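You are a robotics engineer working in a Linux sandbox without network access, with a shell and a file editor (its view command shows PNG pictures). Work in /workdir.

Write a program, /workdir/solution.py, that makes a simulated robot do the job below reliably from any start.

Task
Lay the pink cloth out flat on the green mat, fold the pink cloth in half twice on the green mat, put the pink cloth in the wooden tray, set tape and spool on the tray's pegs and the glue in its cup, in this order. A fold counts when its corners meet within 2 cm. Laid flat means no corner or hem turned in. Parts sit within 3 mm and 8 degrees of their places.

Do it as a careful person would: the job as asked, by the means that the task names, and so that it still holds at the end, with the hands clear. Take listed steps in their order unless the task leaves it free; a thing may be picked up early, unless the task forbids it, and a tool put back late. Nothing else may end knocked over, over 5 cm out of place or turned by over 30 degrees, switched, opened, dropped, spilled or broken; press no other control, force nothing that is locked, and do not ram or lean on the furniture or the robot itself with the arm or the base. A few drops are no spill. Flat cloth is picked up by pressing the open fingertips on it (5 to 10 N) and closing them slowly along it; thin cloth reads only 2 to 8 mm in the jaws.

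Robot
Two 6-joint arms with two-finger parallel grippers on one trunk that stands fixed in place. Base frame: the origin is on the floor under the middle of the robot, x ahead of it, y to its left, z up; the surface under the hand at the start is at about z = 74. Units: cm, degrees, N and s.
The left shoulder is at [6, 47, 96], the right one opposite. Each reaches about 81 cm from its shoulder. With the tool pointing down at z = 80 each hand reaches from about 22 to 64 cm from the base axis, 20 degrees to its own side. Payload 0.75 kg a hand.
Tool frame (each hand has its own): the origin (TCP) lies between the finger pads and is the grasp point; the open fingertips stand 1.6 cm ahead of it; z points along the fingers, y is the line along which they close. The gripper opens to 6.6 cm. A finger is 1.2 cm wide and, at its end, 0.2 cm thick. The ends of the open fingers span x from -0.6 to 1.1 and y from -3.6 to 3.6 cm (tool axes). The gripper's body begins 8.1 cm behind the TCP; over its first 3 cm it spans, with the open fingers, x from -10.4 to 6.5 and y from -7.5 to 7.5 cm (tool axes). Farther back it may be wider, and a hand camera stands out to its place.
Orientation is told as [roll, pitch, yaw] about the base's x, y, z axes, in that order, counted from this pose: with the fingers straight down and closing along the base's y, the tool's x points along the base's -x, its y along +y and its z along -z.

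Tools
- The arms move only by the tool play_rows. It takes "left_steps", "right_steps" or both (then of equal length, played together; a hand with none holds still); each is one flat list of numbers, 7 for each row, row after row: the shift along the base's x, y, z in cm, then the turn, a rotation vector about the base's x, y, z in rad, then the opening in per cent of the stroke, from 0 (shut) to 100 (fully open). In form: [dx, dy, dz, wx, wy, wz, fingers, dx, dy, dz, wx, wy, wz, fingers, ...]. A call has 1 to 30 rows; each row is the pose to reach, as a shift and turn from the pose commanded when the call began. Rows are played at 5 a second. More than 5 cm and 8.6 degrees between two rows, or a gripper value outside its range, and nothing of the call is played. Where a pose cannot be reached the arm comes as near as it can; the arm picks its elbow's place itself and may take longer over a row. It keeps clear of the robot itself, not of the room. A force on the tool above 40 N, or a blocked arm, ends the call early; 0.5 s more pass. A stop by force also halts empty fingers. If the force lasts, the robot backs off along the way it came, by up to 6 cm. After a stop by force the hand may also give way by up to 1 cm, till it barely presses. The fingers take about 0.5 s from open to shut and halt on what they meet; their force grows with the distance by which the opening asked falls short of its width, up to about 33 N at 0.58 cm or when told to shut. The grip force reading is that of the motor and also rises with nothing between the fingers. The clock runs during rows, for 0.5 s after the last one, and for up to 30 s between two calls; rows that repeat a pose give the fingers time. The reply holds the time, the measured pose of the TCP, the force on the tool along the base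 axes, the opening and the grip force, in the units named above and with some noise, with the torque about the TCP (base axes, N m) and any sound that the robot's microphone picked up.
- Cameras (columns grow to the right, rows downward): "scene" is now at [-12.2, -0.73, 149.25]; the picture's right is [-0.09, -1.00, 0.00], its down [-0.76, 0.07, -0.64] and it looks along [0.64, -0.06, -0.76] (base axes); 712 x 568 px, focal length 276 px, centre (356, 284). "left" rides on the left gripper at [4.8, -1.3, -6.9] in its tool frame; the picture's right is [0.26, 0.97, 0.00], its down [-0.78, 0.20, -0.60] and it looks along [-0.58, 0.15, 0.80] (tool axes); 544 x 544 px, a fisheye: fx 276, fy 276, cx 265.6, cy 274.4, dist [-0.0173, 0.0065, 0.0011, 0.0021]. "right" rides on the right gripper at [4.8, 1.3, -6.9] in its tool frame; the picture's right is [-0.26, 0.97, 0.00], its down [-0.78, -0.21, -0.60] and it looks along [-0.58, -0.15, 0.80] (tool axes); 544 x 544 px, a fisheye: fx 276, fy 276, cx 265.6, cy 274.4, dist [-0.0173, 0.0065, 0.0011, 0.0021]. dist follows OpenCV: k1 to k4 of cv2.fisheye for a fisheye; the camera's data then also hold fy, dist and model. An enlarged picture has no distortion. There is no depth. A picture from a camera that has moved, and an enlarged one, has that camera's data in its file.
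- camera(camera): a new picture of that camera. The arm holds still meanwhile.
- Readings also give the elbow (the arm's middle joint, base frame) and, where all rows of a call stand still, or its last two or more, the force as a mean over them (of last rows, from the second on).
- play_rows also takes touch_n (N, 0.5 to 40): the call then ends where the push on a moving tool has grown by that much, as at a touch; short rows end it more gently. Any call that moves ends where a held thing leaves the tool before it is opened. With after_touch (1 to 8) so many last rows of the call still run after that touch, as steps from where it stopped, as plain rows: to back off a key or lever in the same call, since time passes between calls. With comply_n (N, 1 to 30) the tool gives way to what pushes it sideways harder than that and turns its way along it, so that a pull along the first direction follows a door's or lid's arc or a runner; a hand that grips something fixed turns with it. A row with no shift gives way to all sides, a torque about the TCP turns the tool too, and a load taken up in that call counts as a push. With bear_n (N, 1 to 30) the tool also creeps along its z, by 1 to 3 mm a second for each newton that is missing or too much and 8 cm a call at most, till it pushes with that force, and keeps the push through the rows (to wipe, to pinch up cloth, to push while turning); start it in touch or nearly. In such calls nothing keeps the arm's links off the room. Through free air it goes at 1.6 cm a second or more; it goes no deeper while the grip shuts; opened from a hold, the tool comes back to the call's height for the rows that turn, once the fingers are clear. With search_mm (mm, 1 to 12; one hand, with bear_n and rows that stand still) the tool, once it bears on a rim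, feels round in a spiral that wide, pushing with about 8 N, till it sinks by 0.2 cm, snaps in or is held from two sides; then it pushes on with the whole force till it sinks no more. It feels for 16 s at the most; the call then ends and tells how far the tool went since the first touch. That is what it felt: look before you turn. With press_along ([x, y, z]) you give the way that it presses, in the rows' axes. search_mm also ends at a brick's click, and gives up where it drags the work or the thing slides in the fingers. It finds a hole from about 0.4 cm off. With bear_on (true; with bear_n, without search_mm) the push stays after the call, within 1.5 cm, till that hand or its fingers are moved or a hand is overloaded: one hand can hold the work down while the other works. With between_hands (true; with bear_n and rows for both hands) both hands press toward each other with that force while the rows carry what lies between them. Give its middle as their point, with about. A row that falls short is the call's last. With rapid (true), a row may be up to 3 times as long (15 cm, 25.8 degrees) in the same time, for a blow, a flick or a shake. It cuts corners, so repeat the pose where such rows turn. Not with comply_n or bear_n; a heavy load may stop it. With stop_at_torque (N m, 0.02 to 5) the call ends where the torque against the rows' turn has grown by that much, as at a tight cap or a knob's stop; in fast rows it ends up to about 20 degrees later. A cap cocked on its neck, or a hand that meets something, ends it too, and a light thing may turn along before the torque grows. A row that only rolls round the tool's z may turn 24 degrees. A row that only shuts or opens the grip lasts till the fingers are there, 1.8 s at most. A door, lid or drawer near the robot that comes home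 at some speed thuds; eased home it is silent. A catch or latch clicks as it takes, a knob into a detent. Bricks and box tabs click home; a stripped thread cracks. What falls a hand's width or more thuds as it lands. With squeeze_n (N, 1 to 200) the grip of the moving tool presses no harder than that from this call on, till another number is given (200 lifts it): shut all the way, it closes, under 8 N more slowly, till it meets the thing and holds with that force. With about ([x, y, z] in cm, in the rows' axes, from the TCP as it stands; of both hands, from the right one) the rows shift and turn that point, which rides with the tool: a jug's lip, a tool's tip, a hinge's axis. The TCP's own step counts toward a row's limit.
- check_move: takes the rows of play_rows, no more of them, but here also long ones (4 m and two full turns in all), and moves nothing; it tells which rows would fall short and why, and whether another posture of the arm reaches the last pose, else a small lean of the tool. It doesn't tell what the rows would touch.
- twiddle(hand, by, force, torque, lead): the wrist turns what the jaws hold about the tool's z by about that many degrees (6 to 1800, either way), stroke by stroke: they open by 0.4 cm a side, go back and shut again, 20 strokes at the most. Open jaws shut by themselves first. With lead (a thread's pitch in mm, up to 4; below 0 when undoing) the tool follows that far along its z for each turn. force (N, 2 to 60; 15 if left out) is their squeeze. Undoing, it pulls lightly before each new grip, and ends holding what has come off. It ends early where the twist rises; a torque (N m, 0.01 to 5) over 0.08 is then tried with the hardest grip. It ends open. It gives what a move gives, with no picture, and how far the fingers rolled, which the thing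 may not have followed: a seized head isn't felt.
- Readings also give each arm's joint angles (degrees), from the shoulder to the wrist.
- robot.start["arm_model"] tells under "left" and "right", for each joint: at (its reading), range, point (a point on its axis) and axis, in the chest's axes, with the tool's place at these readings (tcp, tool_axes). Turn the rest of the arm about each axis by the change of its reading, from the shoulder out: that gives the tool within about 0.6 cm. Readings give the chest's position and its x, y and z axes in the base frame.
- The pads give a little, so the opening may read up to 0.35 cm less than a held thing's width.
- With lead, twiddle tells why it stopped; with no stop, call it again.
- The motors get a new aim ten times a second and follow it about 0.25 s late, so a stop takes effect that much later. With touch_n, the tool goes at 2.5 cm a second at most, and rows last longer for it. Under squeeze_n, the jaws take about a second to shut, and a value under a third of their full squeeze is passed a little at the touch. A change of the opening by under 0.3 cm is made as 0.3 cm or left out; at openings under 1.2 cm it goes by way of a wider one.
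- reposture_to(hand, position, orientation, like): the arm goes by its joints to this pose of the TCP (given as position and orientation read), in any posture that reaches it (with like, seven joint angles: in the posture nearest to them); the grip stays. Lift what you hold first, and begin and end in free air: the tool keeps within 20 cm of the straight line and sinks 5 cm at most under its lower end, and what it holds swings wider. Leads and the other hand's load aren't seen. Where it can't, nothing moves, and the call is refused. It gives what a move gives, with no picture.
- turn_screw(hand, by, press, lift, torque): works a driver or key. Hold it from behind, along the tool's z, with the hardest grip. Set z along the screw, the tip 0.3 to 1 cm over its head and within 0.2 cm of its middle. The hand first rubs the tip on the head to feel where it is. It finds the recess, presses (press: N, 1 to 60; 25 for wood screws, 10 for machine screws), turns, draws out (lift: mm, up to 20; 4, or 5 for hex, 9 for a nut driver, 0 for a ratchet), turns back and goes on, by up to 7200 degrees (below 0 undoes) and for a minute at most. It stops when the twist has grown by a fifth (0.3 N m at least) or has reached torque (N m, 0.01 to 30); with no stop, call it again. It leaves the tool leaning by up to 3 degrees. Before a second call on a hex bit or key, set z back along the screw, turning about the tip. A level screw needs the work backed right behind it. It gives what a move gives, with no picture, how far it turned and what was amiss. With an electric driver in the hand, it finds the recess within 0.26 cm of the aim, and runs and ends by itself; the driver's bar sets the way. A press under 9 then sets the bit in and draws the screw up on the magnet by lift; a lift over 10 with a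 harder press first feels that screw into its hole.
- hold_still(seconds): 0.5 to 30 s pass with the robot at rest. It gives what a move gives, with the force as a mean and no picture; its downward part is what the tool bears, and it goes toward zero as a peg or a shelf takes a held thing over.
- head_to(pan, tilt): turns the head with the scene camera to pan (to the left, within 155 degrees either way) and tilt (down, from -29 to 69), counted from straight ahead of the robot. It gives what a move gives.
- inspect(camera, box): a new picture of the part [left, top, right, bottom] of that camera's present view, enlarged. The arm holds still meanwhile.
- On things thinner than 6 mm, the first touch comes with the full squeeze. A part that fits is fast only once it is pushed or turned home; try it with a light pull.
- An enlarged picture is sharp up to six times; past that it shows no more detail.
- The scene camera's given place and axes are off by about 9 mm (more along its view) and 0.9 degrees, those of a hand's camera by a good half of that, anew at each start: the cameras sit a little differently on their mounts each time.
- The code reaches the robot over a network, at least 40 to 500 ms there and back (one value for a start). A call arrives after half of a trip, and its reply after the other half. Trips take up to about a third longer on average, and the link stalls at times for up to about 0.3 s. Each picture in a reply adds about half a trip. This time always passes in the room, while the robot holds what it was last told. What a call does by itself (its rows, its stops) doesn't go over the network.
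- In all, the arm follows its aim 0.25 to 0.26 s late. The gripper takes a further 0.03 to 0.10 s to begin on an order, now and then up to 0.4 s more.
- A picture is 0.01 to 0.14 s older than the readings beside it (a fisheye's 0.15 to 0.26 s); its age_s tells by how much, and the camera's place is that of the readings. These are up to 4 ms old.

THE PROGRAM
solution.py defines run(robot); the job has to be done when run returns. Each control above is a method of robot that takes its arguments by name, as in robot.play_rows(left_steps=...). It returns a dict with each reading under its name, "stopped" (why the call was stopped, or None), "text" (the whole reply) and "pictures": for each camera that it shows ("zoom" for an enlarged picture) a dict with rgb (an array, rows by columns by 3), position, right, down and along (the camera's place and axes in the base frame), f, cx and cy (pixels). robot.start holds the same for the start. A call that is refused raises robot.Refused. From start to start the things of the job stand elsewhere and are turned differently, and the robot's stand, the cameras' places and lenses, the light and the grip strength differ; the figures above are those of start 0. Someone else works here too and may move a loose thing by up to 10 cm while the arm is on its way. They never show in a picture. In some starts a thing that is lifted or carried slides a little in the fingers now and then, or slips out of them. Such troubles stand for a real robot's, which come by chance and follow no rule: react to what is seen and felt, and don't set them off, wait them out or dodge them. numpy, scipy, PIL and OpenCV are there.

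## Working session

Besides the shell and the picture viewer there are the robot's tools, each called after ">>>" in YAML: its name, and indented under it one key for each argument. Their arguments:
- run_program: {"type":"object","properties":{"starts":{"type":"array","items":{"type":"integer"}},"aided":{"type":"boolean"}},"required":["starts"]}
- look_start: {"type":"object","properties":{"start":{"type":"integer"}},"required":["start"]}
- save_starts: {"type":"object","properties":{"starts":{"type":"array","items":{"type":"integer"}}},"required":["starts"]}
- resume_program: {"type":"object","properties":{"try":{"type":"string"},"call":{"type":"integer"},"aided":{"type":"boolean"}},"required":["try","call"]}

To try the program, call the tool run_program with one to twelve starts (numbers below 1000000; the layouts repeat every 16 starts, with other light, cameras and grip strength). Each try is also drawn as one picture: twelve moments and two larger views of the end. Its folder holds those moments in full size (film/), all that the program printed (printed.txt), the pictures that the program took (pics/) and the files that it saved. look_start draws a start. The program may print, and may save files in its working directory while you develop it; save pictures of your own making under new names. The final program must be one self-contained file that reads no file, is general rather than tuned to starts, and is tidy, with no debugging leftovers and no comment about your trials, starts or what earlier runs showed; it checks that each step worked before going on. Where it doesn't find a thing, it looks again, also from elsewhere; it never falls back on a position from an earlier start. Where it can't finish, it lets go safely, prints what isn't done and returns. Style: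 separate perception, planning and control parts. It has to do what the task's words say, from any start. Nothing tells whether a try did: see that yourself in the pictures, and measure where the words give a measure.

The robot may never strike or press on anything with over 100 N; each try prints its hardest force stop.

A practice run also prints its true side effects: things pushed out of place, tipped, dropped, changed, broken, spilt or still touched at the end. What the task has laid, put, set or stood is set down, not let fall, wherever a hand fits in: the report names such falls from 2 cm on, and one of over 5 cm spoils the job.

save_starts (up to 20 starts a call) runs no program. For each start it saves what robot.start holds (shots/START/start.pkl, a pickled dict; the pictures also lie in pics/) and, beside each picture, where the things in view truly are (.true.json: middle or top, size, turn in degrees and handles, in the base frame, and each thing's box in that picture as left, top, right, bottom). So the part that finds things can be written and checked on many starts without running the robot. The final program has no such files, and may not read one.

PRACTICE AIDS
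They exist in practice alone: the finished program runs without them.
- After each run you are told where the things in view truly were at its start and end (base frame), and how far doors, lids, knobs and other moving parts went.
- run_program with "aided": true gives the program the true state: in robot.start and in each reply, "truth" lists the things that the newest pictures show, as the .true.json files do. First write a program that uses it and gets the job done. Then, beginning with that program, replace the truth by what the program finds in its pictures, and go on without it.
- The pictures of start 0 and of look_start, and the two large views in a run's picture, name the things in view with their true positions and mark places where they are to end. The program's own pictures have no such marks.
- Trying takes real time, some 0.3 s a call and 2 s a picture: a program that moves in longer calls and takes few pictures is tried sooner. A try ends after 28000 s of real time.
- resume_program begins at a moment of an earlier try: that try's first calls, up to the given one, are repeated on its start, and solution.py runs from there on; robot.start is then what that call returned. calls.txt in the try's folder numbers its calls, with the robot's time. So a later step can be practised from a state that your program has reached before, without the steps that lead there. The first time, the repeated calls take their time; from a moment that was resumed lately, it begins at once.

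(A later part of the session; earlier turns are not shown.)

```bash
cd /workdir; cat src/60*.py src/70*.py
```

```text
# ======================================================================== control

class Rig:
    """Moves the hands in true coordinates and takes calibrated pictures."""

    def __init__(self, robot):
        self.robot, self.reply = robot, robot.start
        self.arms = {side: Arm(side, robot.start) for side in SIDES}
        self.lag = {side: np.zeros(6) for side in SIDES}
        self.opening = {side: STROKE for side in SIDES}
        self.empty = {side: 0.0 for side in SIDES}
        self.aim = {}
        for side, arm in self.arms.items():
            p, R = arm.read_pose(robot.start)
            self.aim[side] = Place(p + R @ TIPS, bearing(-R[:, 0]))
        self.scene = self.given_scene = View(robot.start["pictures"]["scene"])
        self.mat = None

    # ---- readings

    def joints(self, side):
        arm = self.arms[side]
        return arm.inverse(*arm.read_pose(self.reply))

    def pose(self, side):
        return self.arms[side].true_pose(self.joints(side))

    def place(self, side):
        return self.aim[side]._replace(p=self.tips(side))

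    def tips(self, side):
        p, R = self.pose(side)
        return p + R @ TIPS

    def width(self, side):
        return self.reply[side + "_width"]

    # ---- pictures

    def scene_view(self, points):
        """An enlarged picture of the scene camera that shows these points."""
        pixels = self.scene.pixels(points)
        size = np.array(self.scene.rgb.shape[1::-1])
        box = np.r_[np.clip(pixels.min(0), 0, size - 20), np.clip(pixels.max(0), 20, size)]
        reply = self.robot.inspect(camera="scene", box=[int(v) for v in box])
        return View(reply["pictures"]["zoom"]).posed(self.scene.p, self.scene.R)

    def table_view(self, centre, half, height=5.0):
        half = np.broadcast_to(half, 2)
        return self.scene_view([at(centre[:2] + half * [i, j], z) for i in (-1, 1) for j in (-1, 1)
                                for z in (TABLE_Z, TABLE_Z + height)])

    def hand_view(self, side, learn=False):
        """A hand camera's picture; with learn, the mat in it also refines the arm's model."""
        arm = self.arms[side]
        view = View(self.robot.camera(camera=side)["pictures"][side])
        if learn:
            guess = arm.corrected(view)
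            located = locate_on_mat(guess, self.mat)
            if located and (len(arm.sightings) < 3 or norm(located.p - guess.p) < 1.0):
                if len(arm.tip_rays) < 5 and self.width(side) > STROKE - 0.1:
                    arm.learn_fingertips(view)
                arm.learn(view, located)
        return arm.corrected(view)

    def find_tray(self, park=True):
        """The tray's frame; it stands to the right of the mat."""
        centre = self.mat.to_base([0.0, -38.0])
        for half in ((28.0, 30.0), (36.0, 42.0)):
            tray = find_tray(self.table_view(centre, half, 10.0), centre)
            if tray is not None:
                return tray
            if park:
                self.go("right", self.rest_place("right").moved([-6.0, -14.0, 6.0]))
        raise Trouble("the tray is not in view")

    # ---- motion

    def _leg(self, starts, ends, speed):
        """Joint readings for the rows of one straight leg, the same number for each hand."""
        turns = {s: self.arms[s].way_round(starts[s], ends[s]) for s in ends}
        size = max(max(norm(ends[s].p - starts[s].p), abs(turns[s]) / 3,
                       norm(np.subtract(ends[s][2:], starts[s][2:])) / 3) for s in ends)
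        count = 2 + int(size / 1.5)
        tracks, effort = {}, np.full(count - 1, 1e-6)
        for side, end in ends.items():
            tracks[side] = self.arms[side].track(starts[side], end, turns[side], count)
            p, R = self.arms[side].forward(tracks[side])
            angles = np.linalg.norm(turn_vector(R[1:] @ R[:-1].transpose(0, 2, 1)), axis=1)
            effort = np.max([effort, np.linalg.norm(np.diff(p, axis=0), axis=1) / speed, np.degrees(angles) / 6.8], 0)
        run = np.r_[0.0, np.cumsum(effort)]
        marks = np.linspace(0.0, run[-1], math.ceil(run[-1]) + 1)
        return {s: np.array([np.interp(marks, run, joint) for joint in t.T]).T for s, t in tracks.items()}

    def _commands(self, side, track):
        """Commanded joints for a track, led ahead of it by each joint's friction band."""
        now = self.joints(side)
        fade = np.clip(1.0 - np.arange(len(track)) / min(len(track) - 1, 6), 0.0, 1.0)[:, None]
        track = track + fade * (now - track[0])
        lags, anchor = [self.lag[side]], now.copy()
        for q in track[1:]:
            moves = np.abs(q - anchor) > 0.001
            lags.append(np.where(moves, np.sign(q - anchor) * Arm.FRICTION, lags[-1]))
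            anchor[moves] = q[moves]
        self.lag[side] = lags[-1]
        return track + np.array(lags)

    def follow(self, paths, speed=3.6, settle=0, opening=None, may_stop=False, **options):
        """Moves one or both hands through lists of places; speed is in cm a row."""
        starts, legs = {side: self.place(side) for side in paths}, []
        for ends in zip(*paths.values()):
            ends = dict(zip(paths, ends))
            legs.append(self._leg(starts, ends, speed))
            starts = ends
        poses = {}
        for side in paths:
            track = np.vstack([legs[0][side][:1]] + [leg[side][1:] for leg in legs])
            poses[side] = self._commands(side, track)
            self.aim[side] = starts[side]
            if opening is not None:
                self.opening[side] = opening
        while self._too_long(poses).any():
            gaps = np.nonzero(self._too_long(poses))[0]
            poses = {s: np.insert(q, gaps + 1, (q[gaps] + q[gaps + 1]) / 2, 0) for s, q in poses.items()}
        poses = {s: self.arms[s].forward(np.vstack([q] + [q[-1:]] * settle)) for s, q in poses.items()}
        count = len(next(iter(poses.values()))[0]) - 1
        bounds = np.linspace(0, count, math.ceil(count / 30) + 1).round().astype(int)
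        for first, last in zip(bounds[:-1], bounds[1:]):
            rows = {side: np.c_[p[first + 1:last + 1] - p[first], turn_vector(R[first + 1:last + 1] @ R[first].T),
                                np.full(last - first, self.opening[side])] for side, (p, R) in poses.items()}
            stopped = self.play(rows, **options)
            if stopped:
                for side in paths:
                    self.lag[side] = np.zeros(6)
                    self.aim[side] = self.place(side)._replace(heading=bearing(self.pose(side)[1][:, 1]) - 90.0)
                if may_stop:
                    return stopped
                raise Trouble(stopped)
        return None

    def _too_long(self, commands):
        long = False
        for side, q in commands.items():
            p, R = self.arms[side].forward(q)
            turns = np.linalg.norm(turn_vector(R[1:] @ R[:-1].transpose(0, 2, 1)), axis=1)
            long = long | (np.linalg.norm(np.diff(p, axis=0), axis=1) > 4.9) | (np.degrees(turns) > 8.4)
        return long

    def play(self, rows, **options):
        """Plays rows whose last column is the opening in cm; returns why it stopped, if it did."""
        scale = [1, 1, 1, 1, 1, 1, 100.0 / STROKE]
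        steps = {side + "_steps": [round(float(v), 5) for v in (np.asarray(r) * scale).ravel()]
                 for side, r in rows.items()}
        self.reply = self.robot.play_rows(**steps, **options)
        return self.reply["stopped"]

    def go(self, side, *places, **options):
        return self.follow({side: places}, **options)

    def reach(self, side, place, tolerance, tries=3, speed=2.0):
        """Goes to a place and corrects until the hand is there."""
        for _ in range(tries):
            if norm(self.tips(side) - place.p) < tolerance:
                break
            self.go(side, place, settle=1, speed=speed)

    def home_in(self, places, tolerance, slack=0.0):
        """Comes down to places the same way each time, so that the joints' friction repeats, till they are met.

        Up to slack is borne in other directions than that in which the fingers close.
        """
        def is_met(side, place):
            miss = self.tips(side) - place.p
            return abs(miss[:2] @ toward(place.heading + 90.0)) < tolerance and norm(miss) < max(tolerance, slack)

        for _ in range(4):
            backs = {side: at(0.8 * toward(self.arms[side].azimuth(p.p) + 140.0), 1.1) for side, p in places.items()}
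            self.follow({side: [p.moved(backs[side])._replace(roll=p.roll + 1.5), p] for side, p in places.items()},
                        speed=0.7, settle=1)
            places = {side: place for side, place in places.items() if not is_met(side, place)}
            if not places:
                break

    def sink(self, side, depth, **options):
        """Goes slowly straight down, with no allowance for joints that turn round."""
        depths = np.linspace(0.0, depth, 2 + int(depth / 0.2))[1:]
        return self.play({side: [[0, 0, -d, 0, 0, 0, self.opening[side]] for d in depths]}, **options)

    def fingers(self, sides, *openings, **options):
        """Works the fingers through these openings while the hands stand still."""
        for side in sides:
            self.opening[side] = openings[-1]
        return self.play({side: [[0, 0, 0, 0, 0, 0, w] for w in openings] for side in sides}, **options)

    def rest_place(self, side):
        p = at(self.arms[side].shoulder[:2] + 27.0 * toward(-SIGN[side] * 8.0), 102.0)
        return Place(p, self.arms[side].azimuth(p))

    def park(self, *sides):
        """Lifts open hands and takes them out of the scene camera's way."""
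        raised = {s: self.place(s).at_height(max(self.tips(s)[2], 86.0)) for s in sides}
        self.follow({s: [raised[s], self.rest_place(s)] for s in sides})

    def press(self, slides, force):
        """Presses the fingertips on the table and slides them along it."""
        steps = int(np.clip(max(map(norm, slides.values())) / 0.7, 7, 17))
        shares = np.r_[np.zeros(11), np.linspace(0.0, 1.0, steps + 1)[1:], 1.0, 1.0]
        rows = {side: [[*(share * slide), 0, 0, 0, 0, self.opening[side]] for share in shares]
                for side, slide in slides.items()}
        return self.play(rows, bear_n=force, press_along=DOWNWARD)

    def gather(self, sides, force, opening=0.0):
        """Presses the open fingertips on the table and closes them slowly along it."""
        width = self.opening[sides[0]]
        closing = np.linspace(width, opening, 1 + math.ceil((width - opening) / 0.9))
        if self.fingers(sides, *[width] * 11, *closing, opening, opening, bear_n=force, press_along=DOWNWARD):
            self.fingers(sides, opening, opening)

    def shut(self, side):
        if self.fingers([side], 0.0):
            self.fingers([side], 0.0)

    def holds(self, side):
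        return self.opening[side] == 0.0 and self.width(side) > self.empty[side] + 0.105

    def let_go_safely(self):
        """Lowers what the hands hold until it is borne, opens them and takes them away."""
        try:
            for side in SIDES:
                if self.holds(side):
                    self.go(side, self.place(side).at_height(TABLE_Z + 1.5), speed=1.0, touch_n=8.0, may_stop=True)
            self.fingers(SIDES, STROKE)
            self.park(*SIDES)
        except (Trouble, self.robot.Refused) as trouble:
            print("could not take the hands away:", trouble)

    # ---- calibration

    def calibrate(self):
        """Ties the scene camera and both arms to the mat, whose lines give true poses."""
        self.follow({side: [self.rest_place(side)] for side in SIDES}, opening=0.0, settle=3)
        self.empty = {side: self.width(side) for side in SIDES}
        self.scene = self.given_scene = View(self.robot.camera(camera="scene")["pictures"]["scene"])
        mat = find_mat(self.scene)
        if mat is None:
            raise Trouble("the mat is not in view")
        view = self.table_view(mat.origin, MAT_HALF + 4.0, 0.0)
        mat = find_mat(view) or mat
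        fit = fit_grid(view, mat.yaw, rough=False)
        if fit is not None:
            R, phase, height = fit
            view = view.posed(at(view.p, MAT_Z + height), turn("z", mat.yaw) @ R)
            mat = mat._replace(origin=(find_mat(view) or mat).origin)
            mat = mat._replace(origin=mat.to_base(wrap(mat.to_local(view.p) - phase, 2.0)))
            self.scene = self.scene.posed(view.p, view.R)
        self.mat = mat
        near = ((-15, 16, 86, 0), (-14, 17, 82, 55), (6, 17, 83, -10), (-3, 15, 79, -45), (-3, 4, 84, -35))
        turns = {"left": (0, 1, 2, 3, 4), "right": (4, 3, 2, 1, 0)}
        for step in range(len(near)):
            paths = {}
            for side in SIDES:
                x, y, z, spin = near[turns[side][step]]
                p = at(mat.to_base([x, SIGN[side] * y]), z)
                paths[side] = [Place(p, self.arms[side].azimuth(p) + SIGN[side] * spin)]
            self.follow(paths, opening=STROKE, settle=2)
            for side in SIDES:
                self.hand_view(side, learn=True)
        if min(len(arm.sightings) for arm in self.arms.values()) < 2:
            raise Trouble("the hand cameras do not see the mat")



# ======================================================================== the job: cloth

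class ClothHands:
    """Finds the cloth, pinches it up and lets go of it."""

    def __init__(self, rig):
        self.rig = rig

    def holding(self):
        return [side for side in SIDES if self.rig.holds(side)]

    def look(self):
        """The cloth's outline; where it is missing or cut off, the free hands leave and the view widens."""
        rig, centre = self.rig, np.array([47.0, 12.0])
        outline = find_cloth(rig.table_view(centre, (27.0, 48.0)), centre, 60.0)
        if outline is None or np.abs(outline.points - centre)[:, 1].max() > 47.0:
            rig.park(*[side for side in SIDES if side not in self.holding()])
            outline = find_cloth(rig.table_view(centre * [1, 0], (40.0, 75.0)), centre * [1, 0], 75.0)
        if outline is None:
            raise Trouble("the cloth is not in view")
        return outline

    def hover(self, outline, places, opening, height=3.0):
        """Takes hands to just over these places, and makes sure that a loose cloth still lies as it did."""
        rig, loose = self.rig, not self.holding()
        paths = {side: [rig.place(side).at_height(max(rig.tips(side)[2], MAT_Z + 9.0)), place.moved(9.0 * UP),
                        place.moved(height * UP)] for side, place in places.items()}
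        rig.follow(paths, opening=opening)
        if loose:
            now = find_cloth(rig.table_view(outline.middle, 32.0), outline.middle, 36.0)
            if now is not None and not outline.holds(now, 1.3):
                raise Trouble("the cloth has been moved")

    def take(self, outline, places, exact=False):
        """Pinches the cloth up at these places, one a hand; tells whether all hands hold it."""
        rig = self.rig
        self.hover(outline, places, PINCH_WIDTH)
        low = {side: place.moved(0.5 * UP) for side, place in places.items()}
        if exact:
            rig.home_in(low, 0.12, slack=0.4)
        else:
            rig.follow({side: [place] for side, place in low.items()}, speed=1.2, settle=1)
        rig.gather(list(places), 6.0)
        return self.lift(places, 3.0)

    def scoop(self, point, inward, roll, push):
        """The right hand slides its lower finger under a crease at this point, and shuts."""
        rig, place = self.rig, scoop_place(self.rig.arms["right"], point, inward, roll, 3.5)
        if norm(rig.tips("right")[:2] - place.p[:2]) > 2.0:
            rig.go("right", place.moved(6.0 * UP), opening=3.5)
        rig.go("right", place, speed=1.5, settle=2)
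        rig.reach("right", place, 0.3, tries=1)
        rig.press({"right": push * inward}, 2.0)
        rig.shut("right")

    def lift(self, sides, height):
        """Lifts hands that have just shut on the cloth; tells whether they all hold it."""
        rig = self.rig
        rig.follow({side: [rig.place(side).moved(height * UP)] for side in sides}, speed=1.5, may_stop=True)
        return all(rig.holds(side) for side in sides)

    def release(self, *sides, park=True):
        self.rig.fingers(sides, PINCH_WIDTH)
        if park:
            self.rig.park(*sides)

    def put_down(self):
        """Lowers whatever the hands still hold, and lets go of it."""
        rig, held = self.rig, self.holding()
        if any(rig.tips(side)[2] > MAT_Z + 4.0 for side in held):
            rig.follow({side: [rig.place(side).at_height(MAT_Z + 3.0)] for side in held}, may_stop=True)
        self.release(*SIDES)


class Pair:
    """Two grips on the cloth, which move like the ends of one bar so that the cloth is never twisted.

    The bar's way is the bearing from the right hand to the left one.
    """

    def __init__(self, rig):
        self.rig = rig
        left, right = (rig.tips(side)[:2] for side in SIDES)
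        self.middle, self.way, self.span = (left + right) / 2, bearing(left - right), norm(left - right)
        self.headings = {side: rig.aim[side].heading - self.way for side in SIDES}
        self.square = 90.0 + rig.mat.yaw

    def has_ahead(self, point):
        """Whether a point lies on the bar's right, which is ahead once the bar is square."""
        return cross2(toward(self.way), point - self.middle) < 0

    def places(self, middle, height, way=None, lean=(0.0, 0.0)):
        """The hands' places; lean is the level direction, in degrees long, in which the fingers are rolled."""
        way = self.square if way is None else way
        places = {}
        for side in SIDES:
            heading = self.headings[side] + way
            p = at(middle + SIGN[side] * toward(way) * self.span / 2, MAT_Z + height)
            places[side] = self.rig.arms[side].allowed(Place(p, heading, 0.0, toward(heading + 90.0) @ lean))
        return places

    def follow(self, *steps, **options):
        self.rig.follow({side: [step[side] for step in steps] for side in SIDES}, **options)
        if not all(self.rig.holds(side) for side in SIDES):
            raise Trouble("the cloth has slipped out")

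    def hang(self, middle, height):
        """Lifts the cloth clear of the table and turns the bar square to the mat."""
        turning = wrap(self.square - self.way)
        steps = [self.places(self.middle + u * (middle - self.middle), np.interp(u, (0, 1), (12.0, height)),
                             self.way + u * turning) for u in (0.35, 0.7, 1.0)]
        self.follow({side: self.rig.place(side).moved(6.0 * UP) for side in SIDES}, *steps, settle=1)

    def stretch(self, most):
        """Draws the hands apart until the cloth between them is taut, or this long."""
        rig = self.rig
        for side in 3 * SIDES:
            before = self.span
            if before > most - 2.0:
                self.span = max(before, min(before + 1.0, most))
                return
            rig.fingers([side], *[0.0] * 10, bear_n=2.0, press_along=[0, SIGN[side], 0])
            self.span = norm(rig.tips("left") - rig.tips("right"))
            if self.span - before < 1.2:
                self.span -= 0.5
                return

    def leave(self, shift):
        """Opens the fingers a little, draws them off the cloth by a level shift, and takes the hands away."""
        rig = self.rig
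        rig.fingers(SIDES, 2.5)
        rig.follow({side: [rig.place(side).moved(at(shift, rise)) for rise in (2.5, 8.0)] for side in SIDES}, speed=1.5)
        rig.park(*SIDES)


class Spreader(ClothHands):
    """Opens the cloth out by hanging it up and laying it down as a trail, then pulls it smooth."""

    def __init__(self, rig):
        super().__init__(rig)
        self.goal = room_on_mat(rig.mat, (45.5, -2.0), CLOTH / 2)
        self.lays = 0            # tries at laying from an end since the cloth was last taken as a heap
        self.pulls = 0           # pulls since the last lay
        self.near_misses = 0     # lays that left the cloth nearly flat
        self.heaps = 0           # times that it was taken as a heap
        self.held_end = None     # the bearing that the end held last faces

    def run(self):
        """Works on the cloth until it lies flat on the mat."""
        self.rig.park(*SIDES)
        for _ in range(40):
            try:
                sheet = Sheet(self.look(), self.rig.mat)
                if self.is_flat(sheet) and self.is_placed(sheet):
                    return
                self.work_on(sheet)
            except Trouble as trouble:
                print("spreading:", trouble)
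                self.put_down()
        raise Trouble("the cloth does not lie flat")

    def is_flat(self, sheet):
        """Handling leaves creases, so that small flaws count for less after several lays."""
        return sheet.flaw_as_open() < min(0.8 + 0.15 * self.near_misses, 1.6)

    def is_placed(self, sheet):
        return sheet.extent < MAT_HALF - 0.3 and norm(sheet.corners.mean(0) - self.goal) < 5.0

    def work_on(self, sheet):
        ends = reachable_ends(sheet.outline, self.rig.arms, self.held_end)
        beyond, aside = (sheet.corners.mean(0) - self.goal) @ turn("z", self.rig.mat.yaw)[:2, :2]
        nearly_flat = sheet.flaw_as_open() < 2.5
        if nearly_flat and self.pulls < 2 and abs(aside) < 3.0:
            self.pull(sheet, -1 if beyond > 0 else 1)
        elif ends and self.lays < 5:
            self.near_misses += nearly_flat
            self.lays += 1
            self.lay_from_end(sheet.outline, ends[0])
        else:
            self.lays = 0
            self.lay_out(self.find_diagonal(sheet.outline))

    def take_one_of(self, side, outline, find, first=0):
        """One hand pinches up one of the spots that find picks from an outline, trying them in turn."""
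        for tries in range(first, first + 3):
            places = [place for spot in find(outline) if (place := plan_pinch(self.rig.arms[side], spot))]
            if not places:
                break
            if self.take(outline, {side: places[tries % len(places)]}):
                return
            self.release(side)
            outline = self.look()
        raise Trouble("the hand found no hold")

    def trail(self, side):
        """Hangs the cloth from one hand and lays it down behind that hand; returns its outline."""
        rig, sign = self.rig, SIGN[side]
        top, low = np.array([27.0, -sign * 13.0, 119.0]), np.array([62.0, sign * 20.0, MAT_Z + 2.0])
        top, low = (Place(p, -sign * 47.0) for p in (top, low))
        rig.go(side, rig.place(side).at_height(max(rig.tips(side)[2], 100.0)), top, settle=3)
        rig.go(side, low.moved(at(4.0 * unit((top.p - low.p)[:2]), 1.5)), low, speed=3.0)
        outline = self.look()
        if not rig.holds(side) or outline.depth(low.p) < -12.0:
            raise Trouble("the cloth has slipped out")
        return outline

    def find_diagonal(self, outline):
        """Passes the trail's tip from hand to hand until both hold far corners; returns the hand that took last."""
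        side = "left" if outline.middle[1] > 0 else "right"
        self.take_one_of(side, outline, lambda o: spots_beside(o, heap_corners(o), 3.5), self.heaps)
        self.heaps += 1
        for least in (34.0, 30.0, 25.0, 25.0):
            outline, grip = self.trail(side), self.rig.tips(side)[:2]
            short = norm(far_tip(outline, grip).xy - grip) < least
            if short:
                self.release(side)
                outline = self.look()
            side = OTHER[side]
            self.take_one_of(side, outline, lambda o: spots_beside(o, [far_tip(o, grip)]))
            if not short:
                return side
        raise Trouble("the cloth stays bunched")

    def lay_out(self, keeper):
        """Lays the cloth from both hands; one of them takes a trailing corner in turn, until a whole end trails."""
        rig = self.rig
        for lays in range(3):
            picker, pair = OTHER[keeper], Pair(rig)
            y = 1.0 + SIGN[keeper] * np.clip(14.5 - pair.span / 2, 0.0, 3.0)
            pair.hang(np.array([32.0, y]), CLOTH)
            pair.stretch(CLOTH - 5.0)
            pair.follow(pair.places(np.array([26.0, y]), CLOTH), settle=4)
            pair.follow(*[pair.places(np.array([x, y]), z) for x, z in ((27.0, CLOTH - 4.0), (52.0, 6.0), (62.0, 2.0))],
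                        speed=2.5)
            outline, grip, other = self.look(), rig.tips(keeper)[:2], rig.tips(picker)[:2]
            if lays == 2 or any(abs(end.facing) > 140.0 for end in reachable_ends(outline, rig.arms)):
                break
            self.release(picker, park=False)
            self.take_one_of(picker, outline, lambda o: spots_beside(o, trailing_corners(o, grip, other), across=grip))
            keeper = picker
        self.held_end, self.pulls = 0.0, 2
        self.release(*SIDES)

    def lay_from_end(self, outline, end):
        """Hangs the cloth from its side hems and lays its long part, then its short part outward with some slack."""
        rig = self.rig
        if not self.take(outline, {side: plan_pinch(rig.arms[side], spot) for side, spot in end.spots.items()}):
            raise Trouble("a side hem is not in the hand")
        pair = Pair(rig)
        way = 1 if pair.has_ahead(pair.middle + toward(end.facing)) else -1
        back = -way * toward(rig.mat.yaw)
        body, flap = CLOTH - END_BERTH - PINCH_WIDTH / 2, END_BERTH - PINCH_WIDTH / 2
        stop = self.goal + back * (CLOTH / 2 + 1.5 - body + 0.35 * flap)
        start = stop + (body + 3.0) * back
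        start[0] = np.clip(start[0], 24.5, 72.0)
        pair.hang(self.goal, body + 4.0)
        pair.stretch(CLOTH - 2 * HEM_INSET + 1.0)
        pair.follow(pair.places(start, body + 2.5), settle=3)
        pair.follow(pair.places(start - 4.0 * back, body - 2.0), pair.places(stop + 4.0 * back, flap + 3.5),
                    pair.places(stop, flap + 1.3, lean=-15.0 * back), speed=2.5, settle=1)
        pair.follow(pair.places(stop + 0.42 * flap * back, 0.7 * flap, lean=-15.0 * back),
                    pair.places(stop + 0.7 * flap * back, 1.5, lean=-15.0 * back), speed=1.5, settle=1)
        pair.leave(np.zeros(2))
        self.held_end, self.pulls = bearing(-back), 0
        self.pull(Sheet(self.look(), rig.mat), way)

    def pull(self, sheet, way):
        """Shut fingertips press lightly on the corners of the near (-1) or far (1) end and draw them outward."""
        rig, self.pulls = self.rig, self.pulls + 1
        slides, places = plan_pull(sheet, rig.mat, way, self.goal), {}
        for side, (start, end) in slides.items():
            outer = max(start, end, key=lambda xy: norm(xy - rig.arms[side].shoulder[:2]))
            place = plan_touch(rig.arms[side], outer, rig.arms[side].azimuth(outer))
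            if place is None or sheet.outline.depth(start) < 0.5 or norm(end - start) > 24.0:
                return
            places[side] = standing_on(start, place.heading, place.tilt)
        self.hover(sheet.outline, places, 0.0)
        rig.follow({side: [place.moved(0.8 * UP)] for side, place in places.items()}, speed=1.2, settle=1)
        rig.press({side: end - start for side, (start, end) in slides.items()}, 2.0)
        rig.park(*SIDES)
```

```bash
cd /workdir; cat src/75*.py src/90*.py src/95*.py; cat dev/r13.py
```

```text
class Folder(ClothHands):
    """Folds the open cloth into a strip, and the strip into a packet."""
    HANG = CLOTH / 2 - 3.0       # from the fingertips to the hems, where the cloth hangs by its middle
    ARCH = (5.0, 4.0)            # the arch's place, along the strip and inward from its open corners
    TAIL = 2.0                   # from the strip's end to the grips that carry it
    BITES = {"left": 2.4, "right": 1.5}

    def __init__(self, rig, patience):
        super().__init__(rig)
        self.patience = patience

    def checked(self, folds):
        """How the cloth lies, if it is folded truly this often."""
        sheet = Sheet(self.look(), self.rig.mat)
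        if (sheet.flaw_as_folded(folds) if folds else sheet.flaw_as_open() / 1.7) > self.patience:
            raise Spoilt(f"the cloth does not lie true after {folds} folds")
        return sheet

    def attempt(self, step, folds):
        """Does a step on the cloth, which is folded this often; again after a mishap that left it so."""
        for _ in range(4):
            sheet = self.checked(folds)
            try:
                return step(sheet)
            except Trouble as trouble:
                print("folding:", trouble)
                self.put_down()
        raise Spoilt("the cloth could not be picked up")

    def run(self):
        self.attempt(self.fold_once, 0)
        self.attempt(self.fold_again, 1)
        if self.checked(2).extent > MAT_HALF:
            raise Spoilt("the folded cloth is not on the mat")

    def fold_once(self, sheet):
        """Hangs the cloth by the middles of its side hems, and lays both halves down with the crease in front."""
        rig, back = self.rig, toward(self.rig.mat.yaw)
        spots = {side: Spot(sheet.edge_middle(k) + HEM_INSET * sheet.inwards[k], sheet.inwards[k])
                 for side, k in zip(SIDES, (0, 2))}
        places = {side: plan_pinch(rig.arms[side], spot, [0]) for side, spot in spots.items()}
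        if sheet.extent > MAT_HALF or not all(places.values()):
            raise Spoilt("the cloth is out of place")
        if not self.take(sheet.outline, places, exact=True):
            raise Trouble("a side hem is not in the hand")
        pair = Pair(rig)
        pair.span += 1.5
        end = room_on_mat(rig.mat, (43.75, -5.5), (CLOTH / 4, CLOTH / 2)) - (CLOTH / 4 - 1.5) * back
        pair.follow(pair.places(pair.middle, 8.0, pair.way), pair.places(pair.middle, self.HANG + 3.8, pair.way),
                    pair.places(end + (self.HANG + 0.5) * back, self.HANG + 2.8), speed=2.5, settle=4)
        arc = [pair.places(end + (self.HANG + 0.5) * (1.0 - math.sin(a)) * back, 1.0 + (self.HANG - 0.5) * math.cos(a),
                           lean=45.0 * a / 1.37 * back) for a in (0.0, 0.35, 0.7, 1.05, 1.37)]
        pair.follow(*arc, pair.places(end, 1.5, lean=45.0 * back), speed=1.3, settle=1)
        pair.leave(-2.5 * back)

    def fold_again(self, strip):
        """Turns the strip lengthwise, takes its near end by the faces, and turns that over onto the far end."""
        goal = room_on_mat(self.rig.mat, (45.5, -3.0), (CLOTH / 2, CLOTH / 4))
        if norm(strip.corners.mean(0) - goal) > 2.0 or strip.sides[0] < strip.sides[1]:
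            self.turn_strip(strip, goal)
            strip = self.checked(1)
        self.take_open_corners(strip)
        self.take_crease_end(strip)
        self.turn_over(strip)

    def turn_strip(self, strip, goal):
        """Shut fingertips press lightly on the strip and slide it to the goal, its crease to the right."""
        rig, middle, k = self.rig, strip.corners.mean(0), int(strip.sides[0] > strip.sides[1])
        way = bearing(strip.middles[k] - strip.middles[k + 2]) % 360.0

        def places(u, heights):
            now = way + u * (180.0 + rig.mat.yaw - way)
            return {side: Place(at(middle + u * (goal - middle) + SIGN[side] * (11.0 + 0.3 * u) * toward(now), z),
                                now - (260.0 if side == "left" else 90.0)) for side, z in zip(SIDES, heights)}

        self.hover(strip.outline, places(0.0, [MAT_Z] * 2), 0.0)
        rig.follow({side: [place] for side, place in places(0.0, [MAT_Z + 0.9] * 2).items()}, speed=1.2, settle=1)
        pressing = dict(bear_n=2.0, press_along=DOWNWARD)
        rig.fingers(SIDES, *[0.0] * 8, **pressing)
        steps = [places(u, [rig.tips(side)[2] for side in SIDES]) for u in np.linspace(0.0, 1.0, 7)[1:]]
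        rig.follow({side: [step[side] for step in steps] for side in SIDES}, speed=1.3, **pressing)
        rig.park(*SIDES)

    def take_open_corners(self, strip):
        """The right hand raises an arch in both layers; the left one slips a finger under it and on to the corners."""
        rig, (along, inside), bite = self.rig, self.ARCH, self.BITES["left"]
        corner = Frame(strip.corners[1], bearing(strip.inwards[0]) + 90.0)

        def blade(x, depth, height, width=4.2):
            """The left hand with its lower fingertip here."""
            place = sideways_place("left", at(corner.to_base([x, -depth]), MAT_Z + height), corner.yaw, 55.0)
            across = rig.arms["left"].rotation(place)[:, 1]
            return place.moved(across * np.sign(across[2]) * width / 2)

        arch = standing_on(corner.to_base([along, -inside]), corner.yaw + 90.0, 30.0)
        self.hover(strip.outline, {"left": blade(along, -9.0, 0.5), "right": arch}, 6.4)
        rig.home_in({"right": arch.moved(0.5 * UP)}, 0.25, slack=0.4)
        rig.gather(["right"], 8.0, 3.6)
        along = corner.to_local(rig.tips("right"))[0]
        rig.go("left", blade(along, -3.0, 1.2), blade(along, -1.5, 0.35), opening=4.2, speed=1.5, settle=2)
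        rig.reach("left", blade(along, -1.5, 0.35), 0.2, tries=1)
        rig.go("left", blade(along, bite + 0.1, 0.35), speed=0.8, settle=1, may_stop=True)
        rig.fingers(["right"], 4.5)
        rig.go("right", *[rig.place("right").moved(at(d * strip.inwards[0], z)) for d, z in ((3.0, 5.0), (20.0, 10.0))],
               speed=2.5)
        rig.go("left", blade(self.TAIL, bite + 0.1, 0.55), speed=0.8, settle=1, may_stop=True)
        rig.go("left", *[blade(self.TAIL, bite + 0.1, 0.65, width) for width in (2.0, 1.0)], opening=2.0, speed=0.8)
        rig.shut("left")
        if not rig.holds("left"):
            raise Trouble("the open corners are not in the hand")

    def take_crease_end(self, strip):
        now, inward = Sheet(self.look(), self.rig.mat), strip.inwards[2]
        point = now.corners[2] + (self.TAIL + 0.2) * toward(bearing(inward) - 90.0)
        self.scoop(point - now.outline.depth(point) * inward, inward, 35.0, 3.8)
        if not self.rig.holds("right"):
            raise Trouble("the crease is not in the hand")

    def turn_over(self, strip):
        rig, yaw = self.rig, self.rig.mat.yaw
        ahead, left = toward(yaw), toward(yaw + 90.0)
        span = strip.sides[1] - sum(self.BITES.values())

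        def carry(*steps, **options):
            """Each step gives the left hand's point and height, and how far both hands have turned over."""
            rig.follow({side: [sideways_place(side, at(xy - k * span * left, MAT_Z + z), yaw, 45.0, phase)
                               for xy, z, phase in steps] for k, side in enumerate(SIDES)}, **options)
            if len(self.holding()) < 2:
                raise Trouble("the strip has slipped out")

        first = rig.tips("left")[:2]
        raised = strip.corners[0] - self.BITES["left"] * left - (CLOTH - 1.0) * ahead
        carry((first, 4.0, 10.0), ((first + raised) / 2, 9.5, 40.0), (raised, 15.0, 70.0), speed=1.7, settle=2)
        goal = Sheet(self.look(), rig.mat).corners[0] - self.TAIL * ahead - self.BITES["left"] * left
        carry(*[(goal - short * ahead, z, phase) for short, z, phase in
                ((13.0, 13.0, 100.0), (7.0, 9.5, 125.0), (2.5, 5.5, 148.0), (0.5, 3.0, 160.0))], speed=1.5, settle=1)
        carry((goal, 1.8, 160.0), speed=1.0, settle=1)
        rig.fingers(SIDES, 1.2)
        rig.follow({side: [rig.place(side).moved(at(SIGN[side] * d * left, z)) for d, z in ((2.0, 1.0), (4.0, 2.0), (6.0, 6.0))]
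                    for side in SIDES}, speed=1.2)
        rig.park(*SIDES)


class Stower(ClothHands):
    """Scoops up the folded cloth by its crease and draws it into the tray, with the right hand."""
    SIDE = "right"
    ROLL = 30.0

    def run(self, patience):
        rig = self.rig
        for _ in range(4):
            packet, tray = Sheet(self.look(), rig.mat), rig.find_tray()
            if np.abs(tray.to_local(packet.outline.points)).max(1).min() < TRAY_HALF + 4.0:
                self.fetch(packet.outline, tray)
                break
            if packet.flaw_as_folded(2) > patience + 0.3:
                break
            try:
                self.take_packet(packet)
                self.draw_into(tray)
            except Trouble as trouble:
                print("stowing:", trouble)
            self.put_down()
            if self.is_stowed(patience):
                return
        raise Spoilt("the cloth does not lie folded in the tray")

    def is_stowed(self, patience):
        tray = self.rig.find_tray()
        outline = find_cloth(self.rig.table_view(tray.origin, 22.0), tray.origin, 22.0, TRAY_Z + 0.4)
        packet = outline and Sheet(outline, tray)
        return bool(packet) and packet.extent < TRAY_HALF - 0.5 and packet.flaw_as_folded(2) < patience + 0.3

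    def take_packet(self, packet):
        point, inward = packet.edge_middle(2), packet.inwards[2]
        self.hover(packet.outline, {self.SIDE: scoop_place(self.rig.arms[self.SIDE], point, inward, self.ROLL, 3.5)}, 3.5)
        self.scoop(point, inward, self.ROLL, 4.2)
        if not self.lift([self.SIDE], 2.0):
            raise Trouble("the packet is not in the hand")

    def draw_into(self, tray):
        """The cloth trails on the table and over the rim, so that its layers stay together."""
        rig, side = self.rig, self.SIDE

        def place(x, y, z):
            return Place(at(tray.to_base([x, y]), z), tray.yaw, 0.0, self.ROLL)

        high = MAT_Z + 7.0
        rig.go(side, rig.place(side).at_height(high), place(1.0, 25.0, high), speed=2.0)
        tray = fit_tray(rig.table_view(tray.to_base([-16.0, 0.0]), 20.0), tray) or rig.find_tray(park=False)
        rig.go(side, place(1.0, 13.0, high), speed=2.0)
        low = place(1.0, -7.25, TRAY_Z + 1.3)
        rig.go(side, place(1.0, -0.25, TRAY_Z + 4.8), low, speed=1.5, settle=1)
        rig.fingers([side], 2.0)
        rig.go(side, place(1.0, -9.25, TRAY_Z + 2.8), place(1.0, -10.75, TRAY_Z + 6.3), place(1.0, -10.75, TRAY_Z + 13.0),
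               speed=1.0)

    def fetch(self, outline, tray):
        """Takes a cloth that lies badly in or by the tray back to the mat."""
        rig, side = self.rig, self.SIDE
        spots = np.mgrid[-7.0:7.1:1.0, -7.0:30.1:1.0].reshape(2, -1).T
        spots = tray.to_base(spots[np.abs(spots[:, 1] - TRAY_HALF) > 5.0])
        spot = max(spots, key=outline.depth)
        place = plan_touch(rig.arms[side], spot, tray.yaw)
        if place and outline.depth(spot) > 0.0 and self.take(outline, {side: place.moved(0.6 * UP)}):
            over_mat = Place(at(rig.mat.origin, MAT_Z + 30.0), tray.yaw)
            rig.go(side, rig.place(side).at_height(over_mat.p[2]), over_mat, over_mat.moved([0.0, -6.0, -26.0]), may_stop=True)
        self.put_down()


# ======================================================================== the job: parts

class Hold(NamedTuple):
    """A held part's foot and axis in the tool's axes, the foot counted from the fingertips."""
    foot: np.ndarray
    axis: np.ndarray


class Setter:
    """Sets the parts on their pegs and in the cup, with the right hand."""
    SIDE = "right"

    def __init__(self, rig):
        self.rig, self.arm = rig, rig.arms[self.SIDE]
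        self.tray = None

    def survey(self):
        """Finds the tray, and where the parts stand."""
        rig = self.rig
        rig.park(self.SIDE)
        centre = rig.mat.to_base([0.0, -38.0])
        view = rig.table_view(centre, (28.0, 30.0), 10.0)
        self.tray = find_tray(view, centre)
        if self.tray is None:
            raise Trouble("the tray is not in view")
        standing = {}
        for part in PARTS:
            foot = find_part(view, part, self.tray.to_base([-14.0, 0.0]), 32.0)
            if foot is not None and self.level_at(foot) != TABLE_Z:
                foot = find_part(view, part, foot, 2.0, self.level_at(foot))
            if foot is not None:
                standing[part] = foot
        return standing

    def level_at(self, xy):
        x, y = self.tray.to_local(xy)
        if TRAY_NEAR - 1.0 < x < TRAY_HALF and abs(y) < TRAY_HALF + 1.0:
            return TRAY_Z
        return MAT_Z if np.abs(self.rig.mat.to_local(xy)).max() < MAT_HALF else TABLE_Z

    def is_seated(self, part, foot):
        return foot is not None and norm(self.tray.to_local(foot) - part.seat) < 0.35

    def run(self):
        for _ in range(7):
            try:
                standing = self.survey()
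                todo = [part for part in PARTS if not self.is_seated(part, standing.get(part))]
                if not todo:
                    return
                if todo[0] not in standing:
                    raise Trouble(f"the {todo[0].name} is not in view")
                foot = standing.pop(todo[0])
                self.set(todo[0], foot, Room(self.arm, self.tray, standing))
            except Trouble as trouble:
                print("setting:", trouble)
                self.let_go()
        raise Trouble("not all parts are in their places")

    def let_go(self):
        rig = self.rig
        rig.fingers([self.SIDE], min(max(rig.width(self.SIDE) + 1.2, 4.5), STROKE))

    def set(self, part, foot, room):
        rig, side = self.rig, self.SIDE
        hold = self.pick(part, foot, room)
        above = self.over_seat(part, hold, part.lip + 0.7)
        rig.go(side, *room.route(part, rig.place(side), above), speed=2.0, settle=2)
        if not any(self.insert(part, hold) for _ in range(3)):
            raise Trouble(f"the {part.name} does not go home")
        rig.fingers([side], grasp_opening(part))
        rig.go(side, rig.place(side).moved((part.height - part.grip + 2.0) * UP), speed=1.5)

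    def pick(self, part, expected, room):
        rig, side = self.rig, self.SIDE
        grasp = room.grasp(part, expected)
        above = grasp.at_height(expected[2] + max(part.height, 3.0) + 1.5)
        if part.height > 5.0:
            above = above.moved(at(-3.0 * toward(above.heading), 0.0))
        rig.go(side, above.at_height(TABLE_Z + 15.0), above, opening=STROKE, settle=2)
        foot = refit_part(rig.hand_view(side), part, expected)
        if foot is None:
            raise Trouble(f"the {part.name} is not where it was")
        grasp = grasp._replace(p=foot + part.grip * UP)
        rig.opening[side] = grasp_opening(part)
        rig.home_in({side: grasp.at_height(foot[2] + part.height + 0.5)}, 0.2)
        rig.go(side, grasp, speed=1.0, settle=1)
        rig.fingers([side], 0.0, 0.0, squeeze_n=part.squeeze)
        if abs(rig.width(side) - 2 * part.radius + 0.2) > 0.5:
            raise Trouble(f"the {part.name} is not in the hand")
        R = rig.pose(side)[1]
        return Hold((foot - rig.tips(side)) @ R * [1, 0, 1], UP @ R * [1, 0, 1])

    def over_seat(self, part, hold, height):
        """The place at which the held part stands upright, this high over its seat."""
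        tilt = math.degrees(math.atan2(-hold.axis[0], -hold.axis[2]))
        place = Place(at(self.tray.to_base(part.seat), TRAY_Z + height), self.tray.yaw, tilt)
        return place.moved(-self.arm.rotation(place) @ hold.foot)

    def sight(self, part, hold):
        """Sees the tray and the held part in one picture; returns how the part is held."""
        rig = self.rig
        view, tips, R = rig.hand_view(self.SIDE), rig.tips(self.SIDE), rig.pose(self.SIDE)[1]
        self.tray = fit_tray(view, self.tray) or self.tray
        foot, axis, share = fit_part(view, part, tips + R @ hold.foot, turn("z", rig.aim[self.SIDE].heading),
                                     (0.2, 0.05, 0.06, 0.003, 0.02))
        if share < 0.35:
            raise Trouble(f"the {part.name} has shifted in the hand")
        return Hold((foot - tips) @ R, axis @ R)

    def height_over_seat(self, hold):
        return (self.rig.tips(self.SIDE) + self.rig.pose(self.SIDE)[1] @ hold.foot)[2] - TRAY_Z

    def insert(self, part, hold):
        """One try at lowering the part onto its seat; after a miss it is over the seat again."""
        rig, side = self.rig, self.SIDE
        hold = self.sight(part, hold)
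        rig.home_in({side: self.over_seat(part, hold, part.lip + 0.3)}, 0.08)
        rig.sink(side, 1.2, touch_n=5.0)
        if self.height_over_seat(hold) > part.lip - 0.55:
            rig.fingers([side], 0.0, 0.0, 0.0, bear_n=6.0, search_mm=3, press_along=DOWNWARD)
        hold = self.sight(part, hold)
        if self.height_over_seat(hold) > part.lip - 0.55:
            rig.go(side, self.over_seat(part, hold, part.lip + 0.7), speed=1.0, settle=2)
            return False
        rig.go(side, self.over_seat(part, hold, 0.0), speed=0.6, settle=1, may_stop=True)
        return True


# ======================================================================== the whole job

def fold_and_stow(rig, todo):
    """Takes the cloth through its steps; where one fails, the cloth is spread out afresh."""
    steps = list(todo)
    for patience in (1.0, 1.0, 1.1, 1.2, 1.4, 2.0):
        todo[:] = steps
        Spreader(rig).run()
        todo.pop(0)
        try:
            Folder(rig, patience).run()
            todo.pop(0)
            Stower(rig).run(patience)
            todo.pop(0)
            return
        except (Spoilt, Trouble) as trouble:
            print("starting over with the cloth:", trouble)
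            ClothHands(rig).put_down()
    raise Trouble("the cloth keeps failing")


def run(robot):
    rig = Rig(robot)
    todo = ["lay the cloth out flat", "fold it twice", "put it in the tray", "set tape, spool and glue"]
    try:
        rig.calibrate()
        fold_and_stow(rig, todo)
        Setter(rig).run()
    except (Trouble, robot.Refused) as trouble:
        print(f"gave up ({trouble}); not done: {', '.join(todo)}")
        rig.let_go_safely()

def hv(rig, side, name="hv"):
    v = rig.hand_view(side); _save(name, v.rgb); return v

def wide(rig, name="wide", c=(45.0, -5.0), half=(24.0, 24.0), h=10.0):
    _save(name, rig.table_view(np.array(c), half, h).rgb)

def run(robot):
    q = open("/workdir/dev/queue").read().strip().split("\n"); open("/workdir/dev/queue", "w").write("\n".join(q[1:]))
    src, cmd = q[0].split(" ", 1)
    rig = _restore(robot, src); w = Folder(rig, 1.0); print(q[0]); eval(cmd)

def order(w):
    sh = Sheet(w.look(), w.rig.mat)
    c = np.array(_truth("pink cloth")["own_corners"])[:, :2] + _S["shift"]; _S["order"] = [int(np.argmin(np.linalg.norm(c - p, axis=1))) for p in sh.corners]
    if sh.cover < 0.6: o = np.argsort(-c[:, 0]); _S["order"] = [o[0], o[2], o[3], o[1]]
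    print("corner errors", (sh.corners - c[_S["order"]]).round(1).tolist()); return sh

def tc(rig, text, save=False):
    v = rig.table_view(np.array([44.0, -4.0]), (20.0, 22.0), 16.0)
    if save: _save("wide", v.rgb)
    c = (np.array(_truth("pink cloth")["own_corners"]) + at(_S["shift"], -74.3))[_S["order"]]
    print("  TC", text, "far-near L", c[0] - c[1], "R", c[3] - c[2], "near-tips", [(c[k] - rig.tips(s) + [0, 0, 74.3]).round(1) for s, k in zip(SIDES, (1, 2))], "far", c[0], c[3], [rig.width(s) for s in SIDES])

def arches(w, along=5.5, inside=2.4, close=3.4, force=6.0, lean=55.0, width=4.2, bite=2.4, tail=2.0, low=0.35, pics=True, go=True, folds=1):
    rig = w.rig; sh = order(w)
    F = {s: Frame(sh.corners[k], bearing(sh.inwards[j]) + SIGN[s] * 90.0) for s, k, j in (("left", 1, 0), ("right", 2, 2))}
    P = lambda s, x, d: F[s].to_base([x, -SIGN[s] * d])
    places = {s: plan_pinch(rig.arms[s], Spot(P(s, along, inside), sh.inwards[j]), [0]) for s, j in zip(SIDES, (0, 2))}
    w.hover(sh.outline, places, 6.2)
    rig.home_in({s: p.moved(0.5 * UP) for s, p in places.items()}, 0.25, slack=0.4)
    rig.gather(SIDES, force, close)
    X = {s: F[s].to_local(rig.tips(s))[0] for s in SIDES}; print("X", X)
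    def blade(s, x, depth, height, width=width):
        place = sideways_place(s, at(P(s, x, depth), MAT_Z + height), F[s].yaw, lean)
        across = rig.arms[s].rotation(place)[:, 1]
        return place.moved(across * np.sign(across[2]) * width / 2)
    rig.follow({s: [rig.place(s).moved(5 * UP)] for s in SIDES}, speed=1.5)
    rig.follow({s: [blade(s, X[s], -5.0, 5.0), blade(s, X[s], -3.0, 1.2), blade(s, X[s], -1.5, low)] for s in SIDES}, opening=width, speed=2.0, settle=2)
    rig.follow({s: [blade(s, X[s], -1.5, low)] for s in SIDES}, speed=1.0, settle=1)
    print("before", [rig.tips(s) - blade(s, X[s], -1.5, low).p for s in SIDES]); tc(rig, "arches", pics)
    if pics: hv(rig, "left"); hv(rig, "right")
    rig.follow({s: [blade(s, X[s], bite + 0.1, low)] for s in SIDES}, speed=0.8, settle=1, may_stop=True); tc(rig, "in")
    if pics: hv(rig, "left"); hv(rig, "right")
    rig.follow({s: [blade(s, tail, bite + 0.1, low + 0.2)] for s in SIDES}, speed=0.8, settle=1, may_stop=True); tc(rig, "slid")
    rig.follow({s: [blade(s, tail, bite + 0.1, low + 0.3, wd) for wd in (2.0, 1.0)] for s in SIDES}, opening=2.0, speed=0.8)
    if rig.fingers(SIDES, 0.0): rig.fingers(SIDES, 0.0)
    tc(rig, "shut")
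    if pics: hv(rig, "left"); hv(rig, "right")
    if not go: return
    w.BITES = {"left": bite, "right": bite}; w.TAIL = tail
    w.turn_over(sh); tc(rig, "free"); Sheet(w.look(), rig.mat).flaw_as_folded(folds)
_ZOOM=True
```

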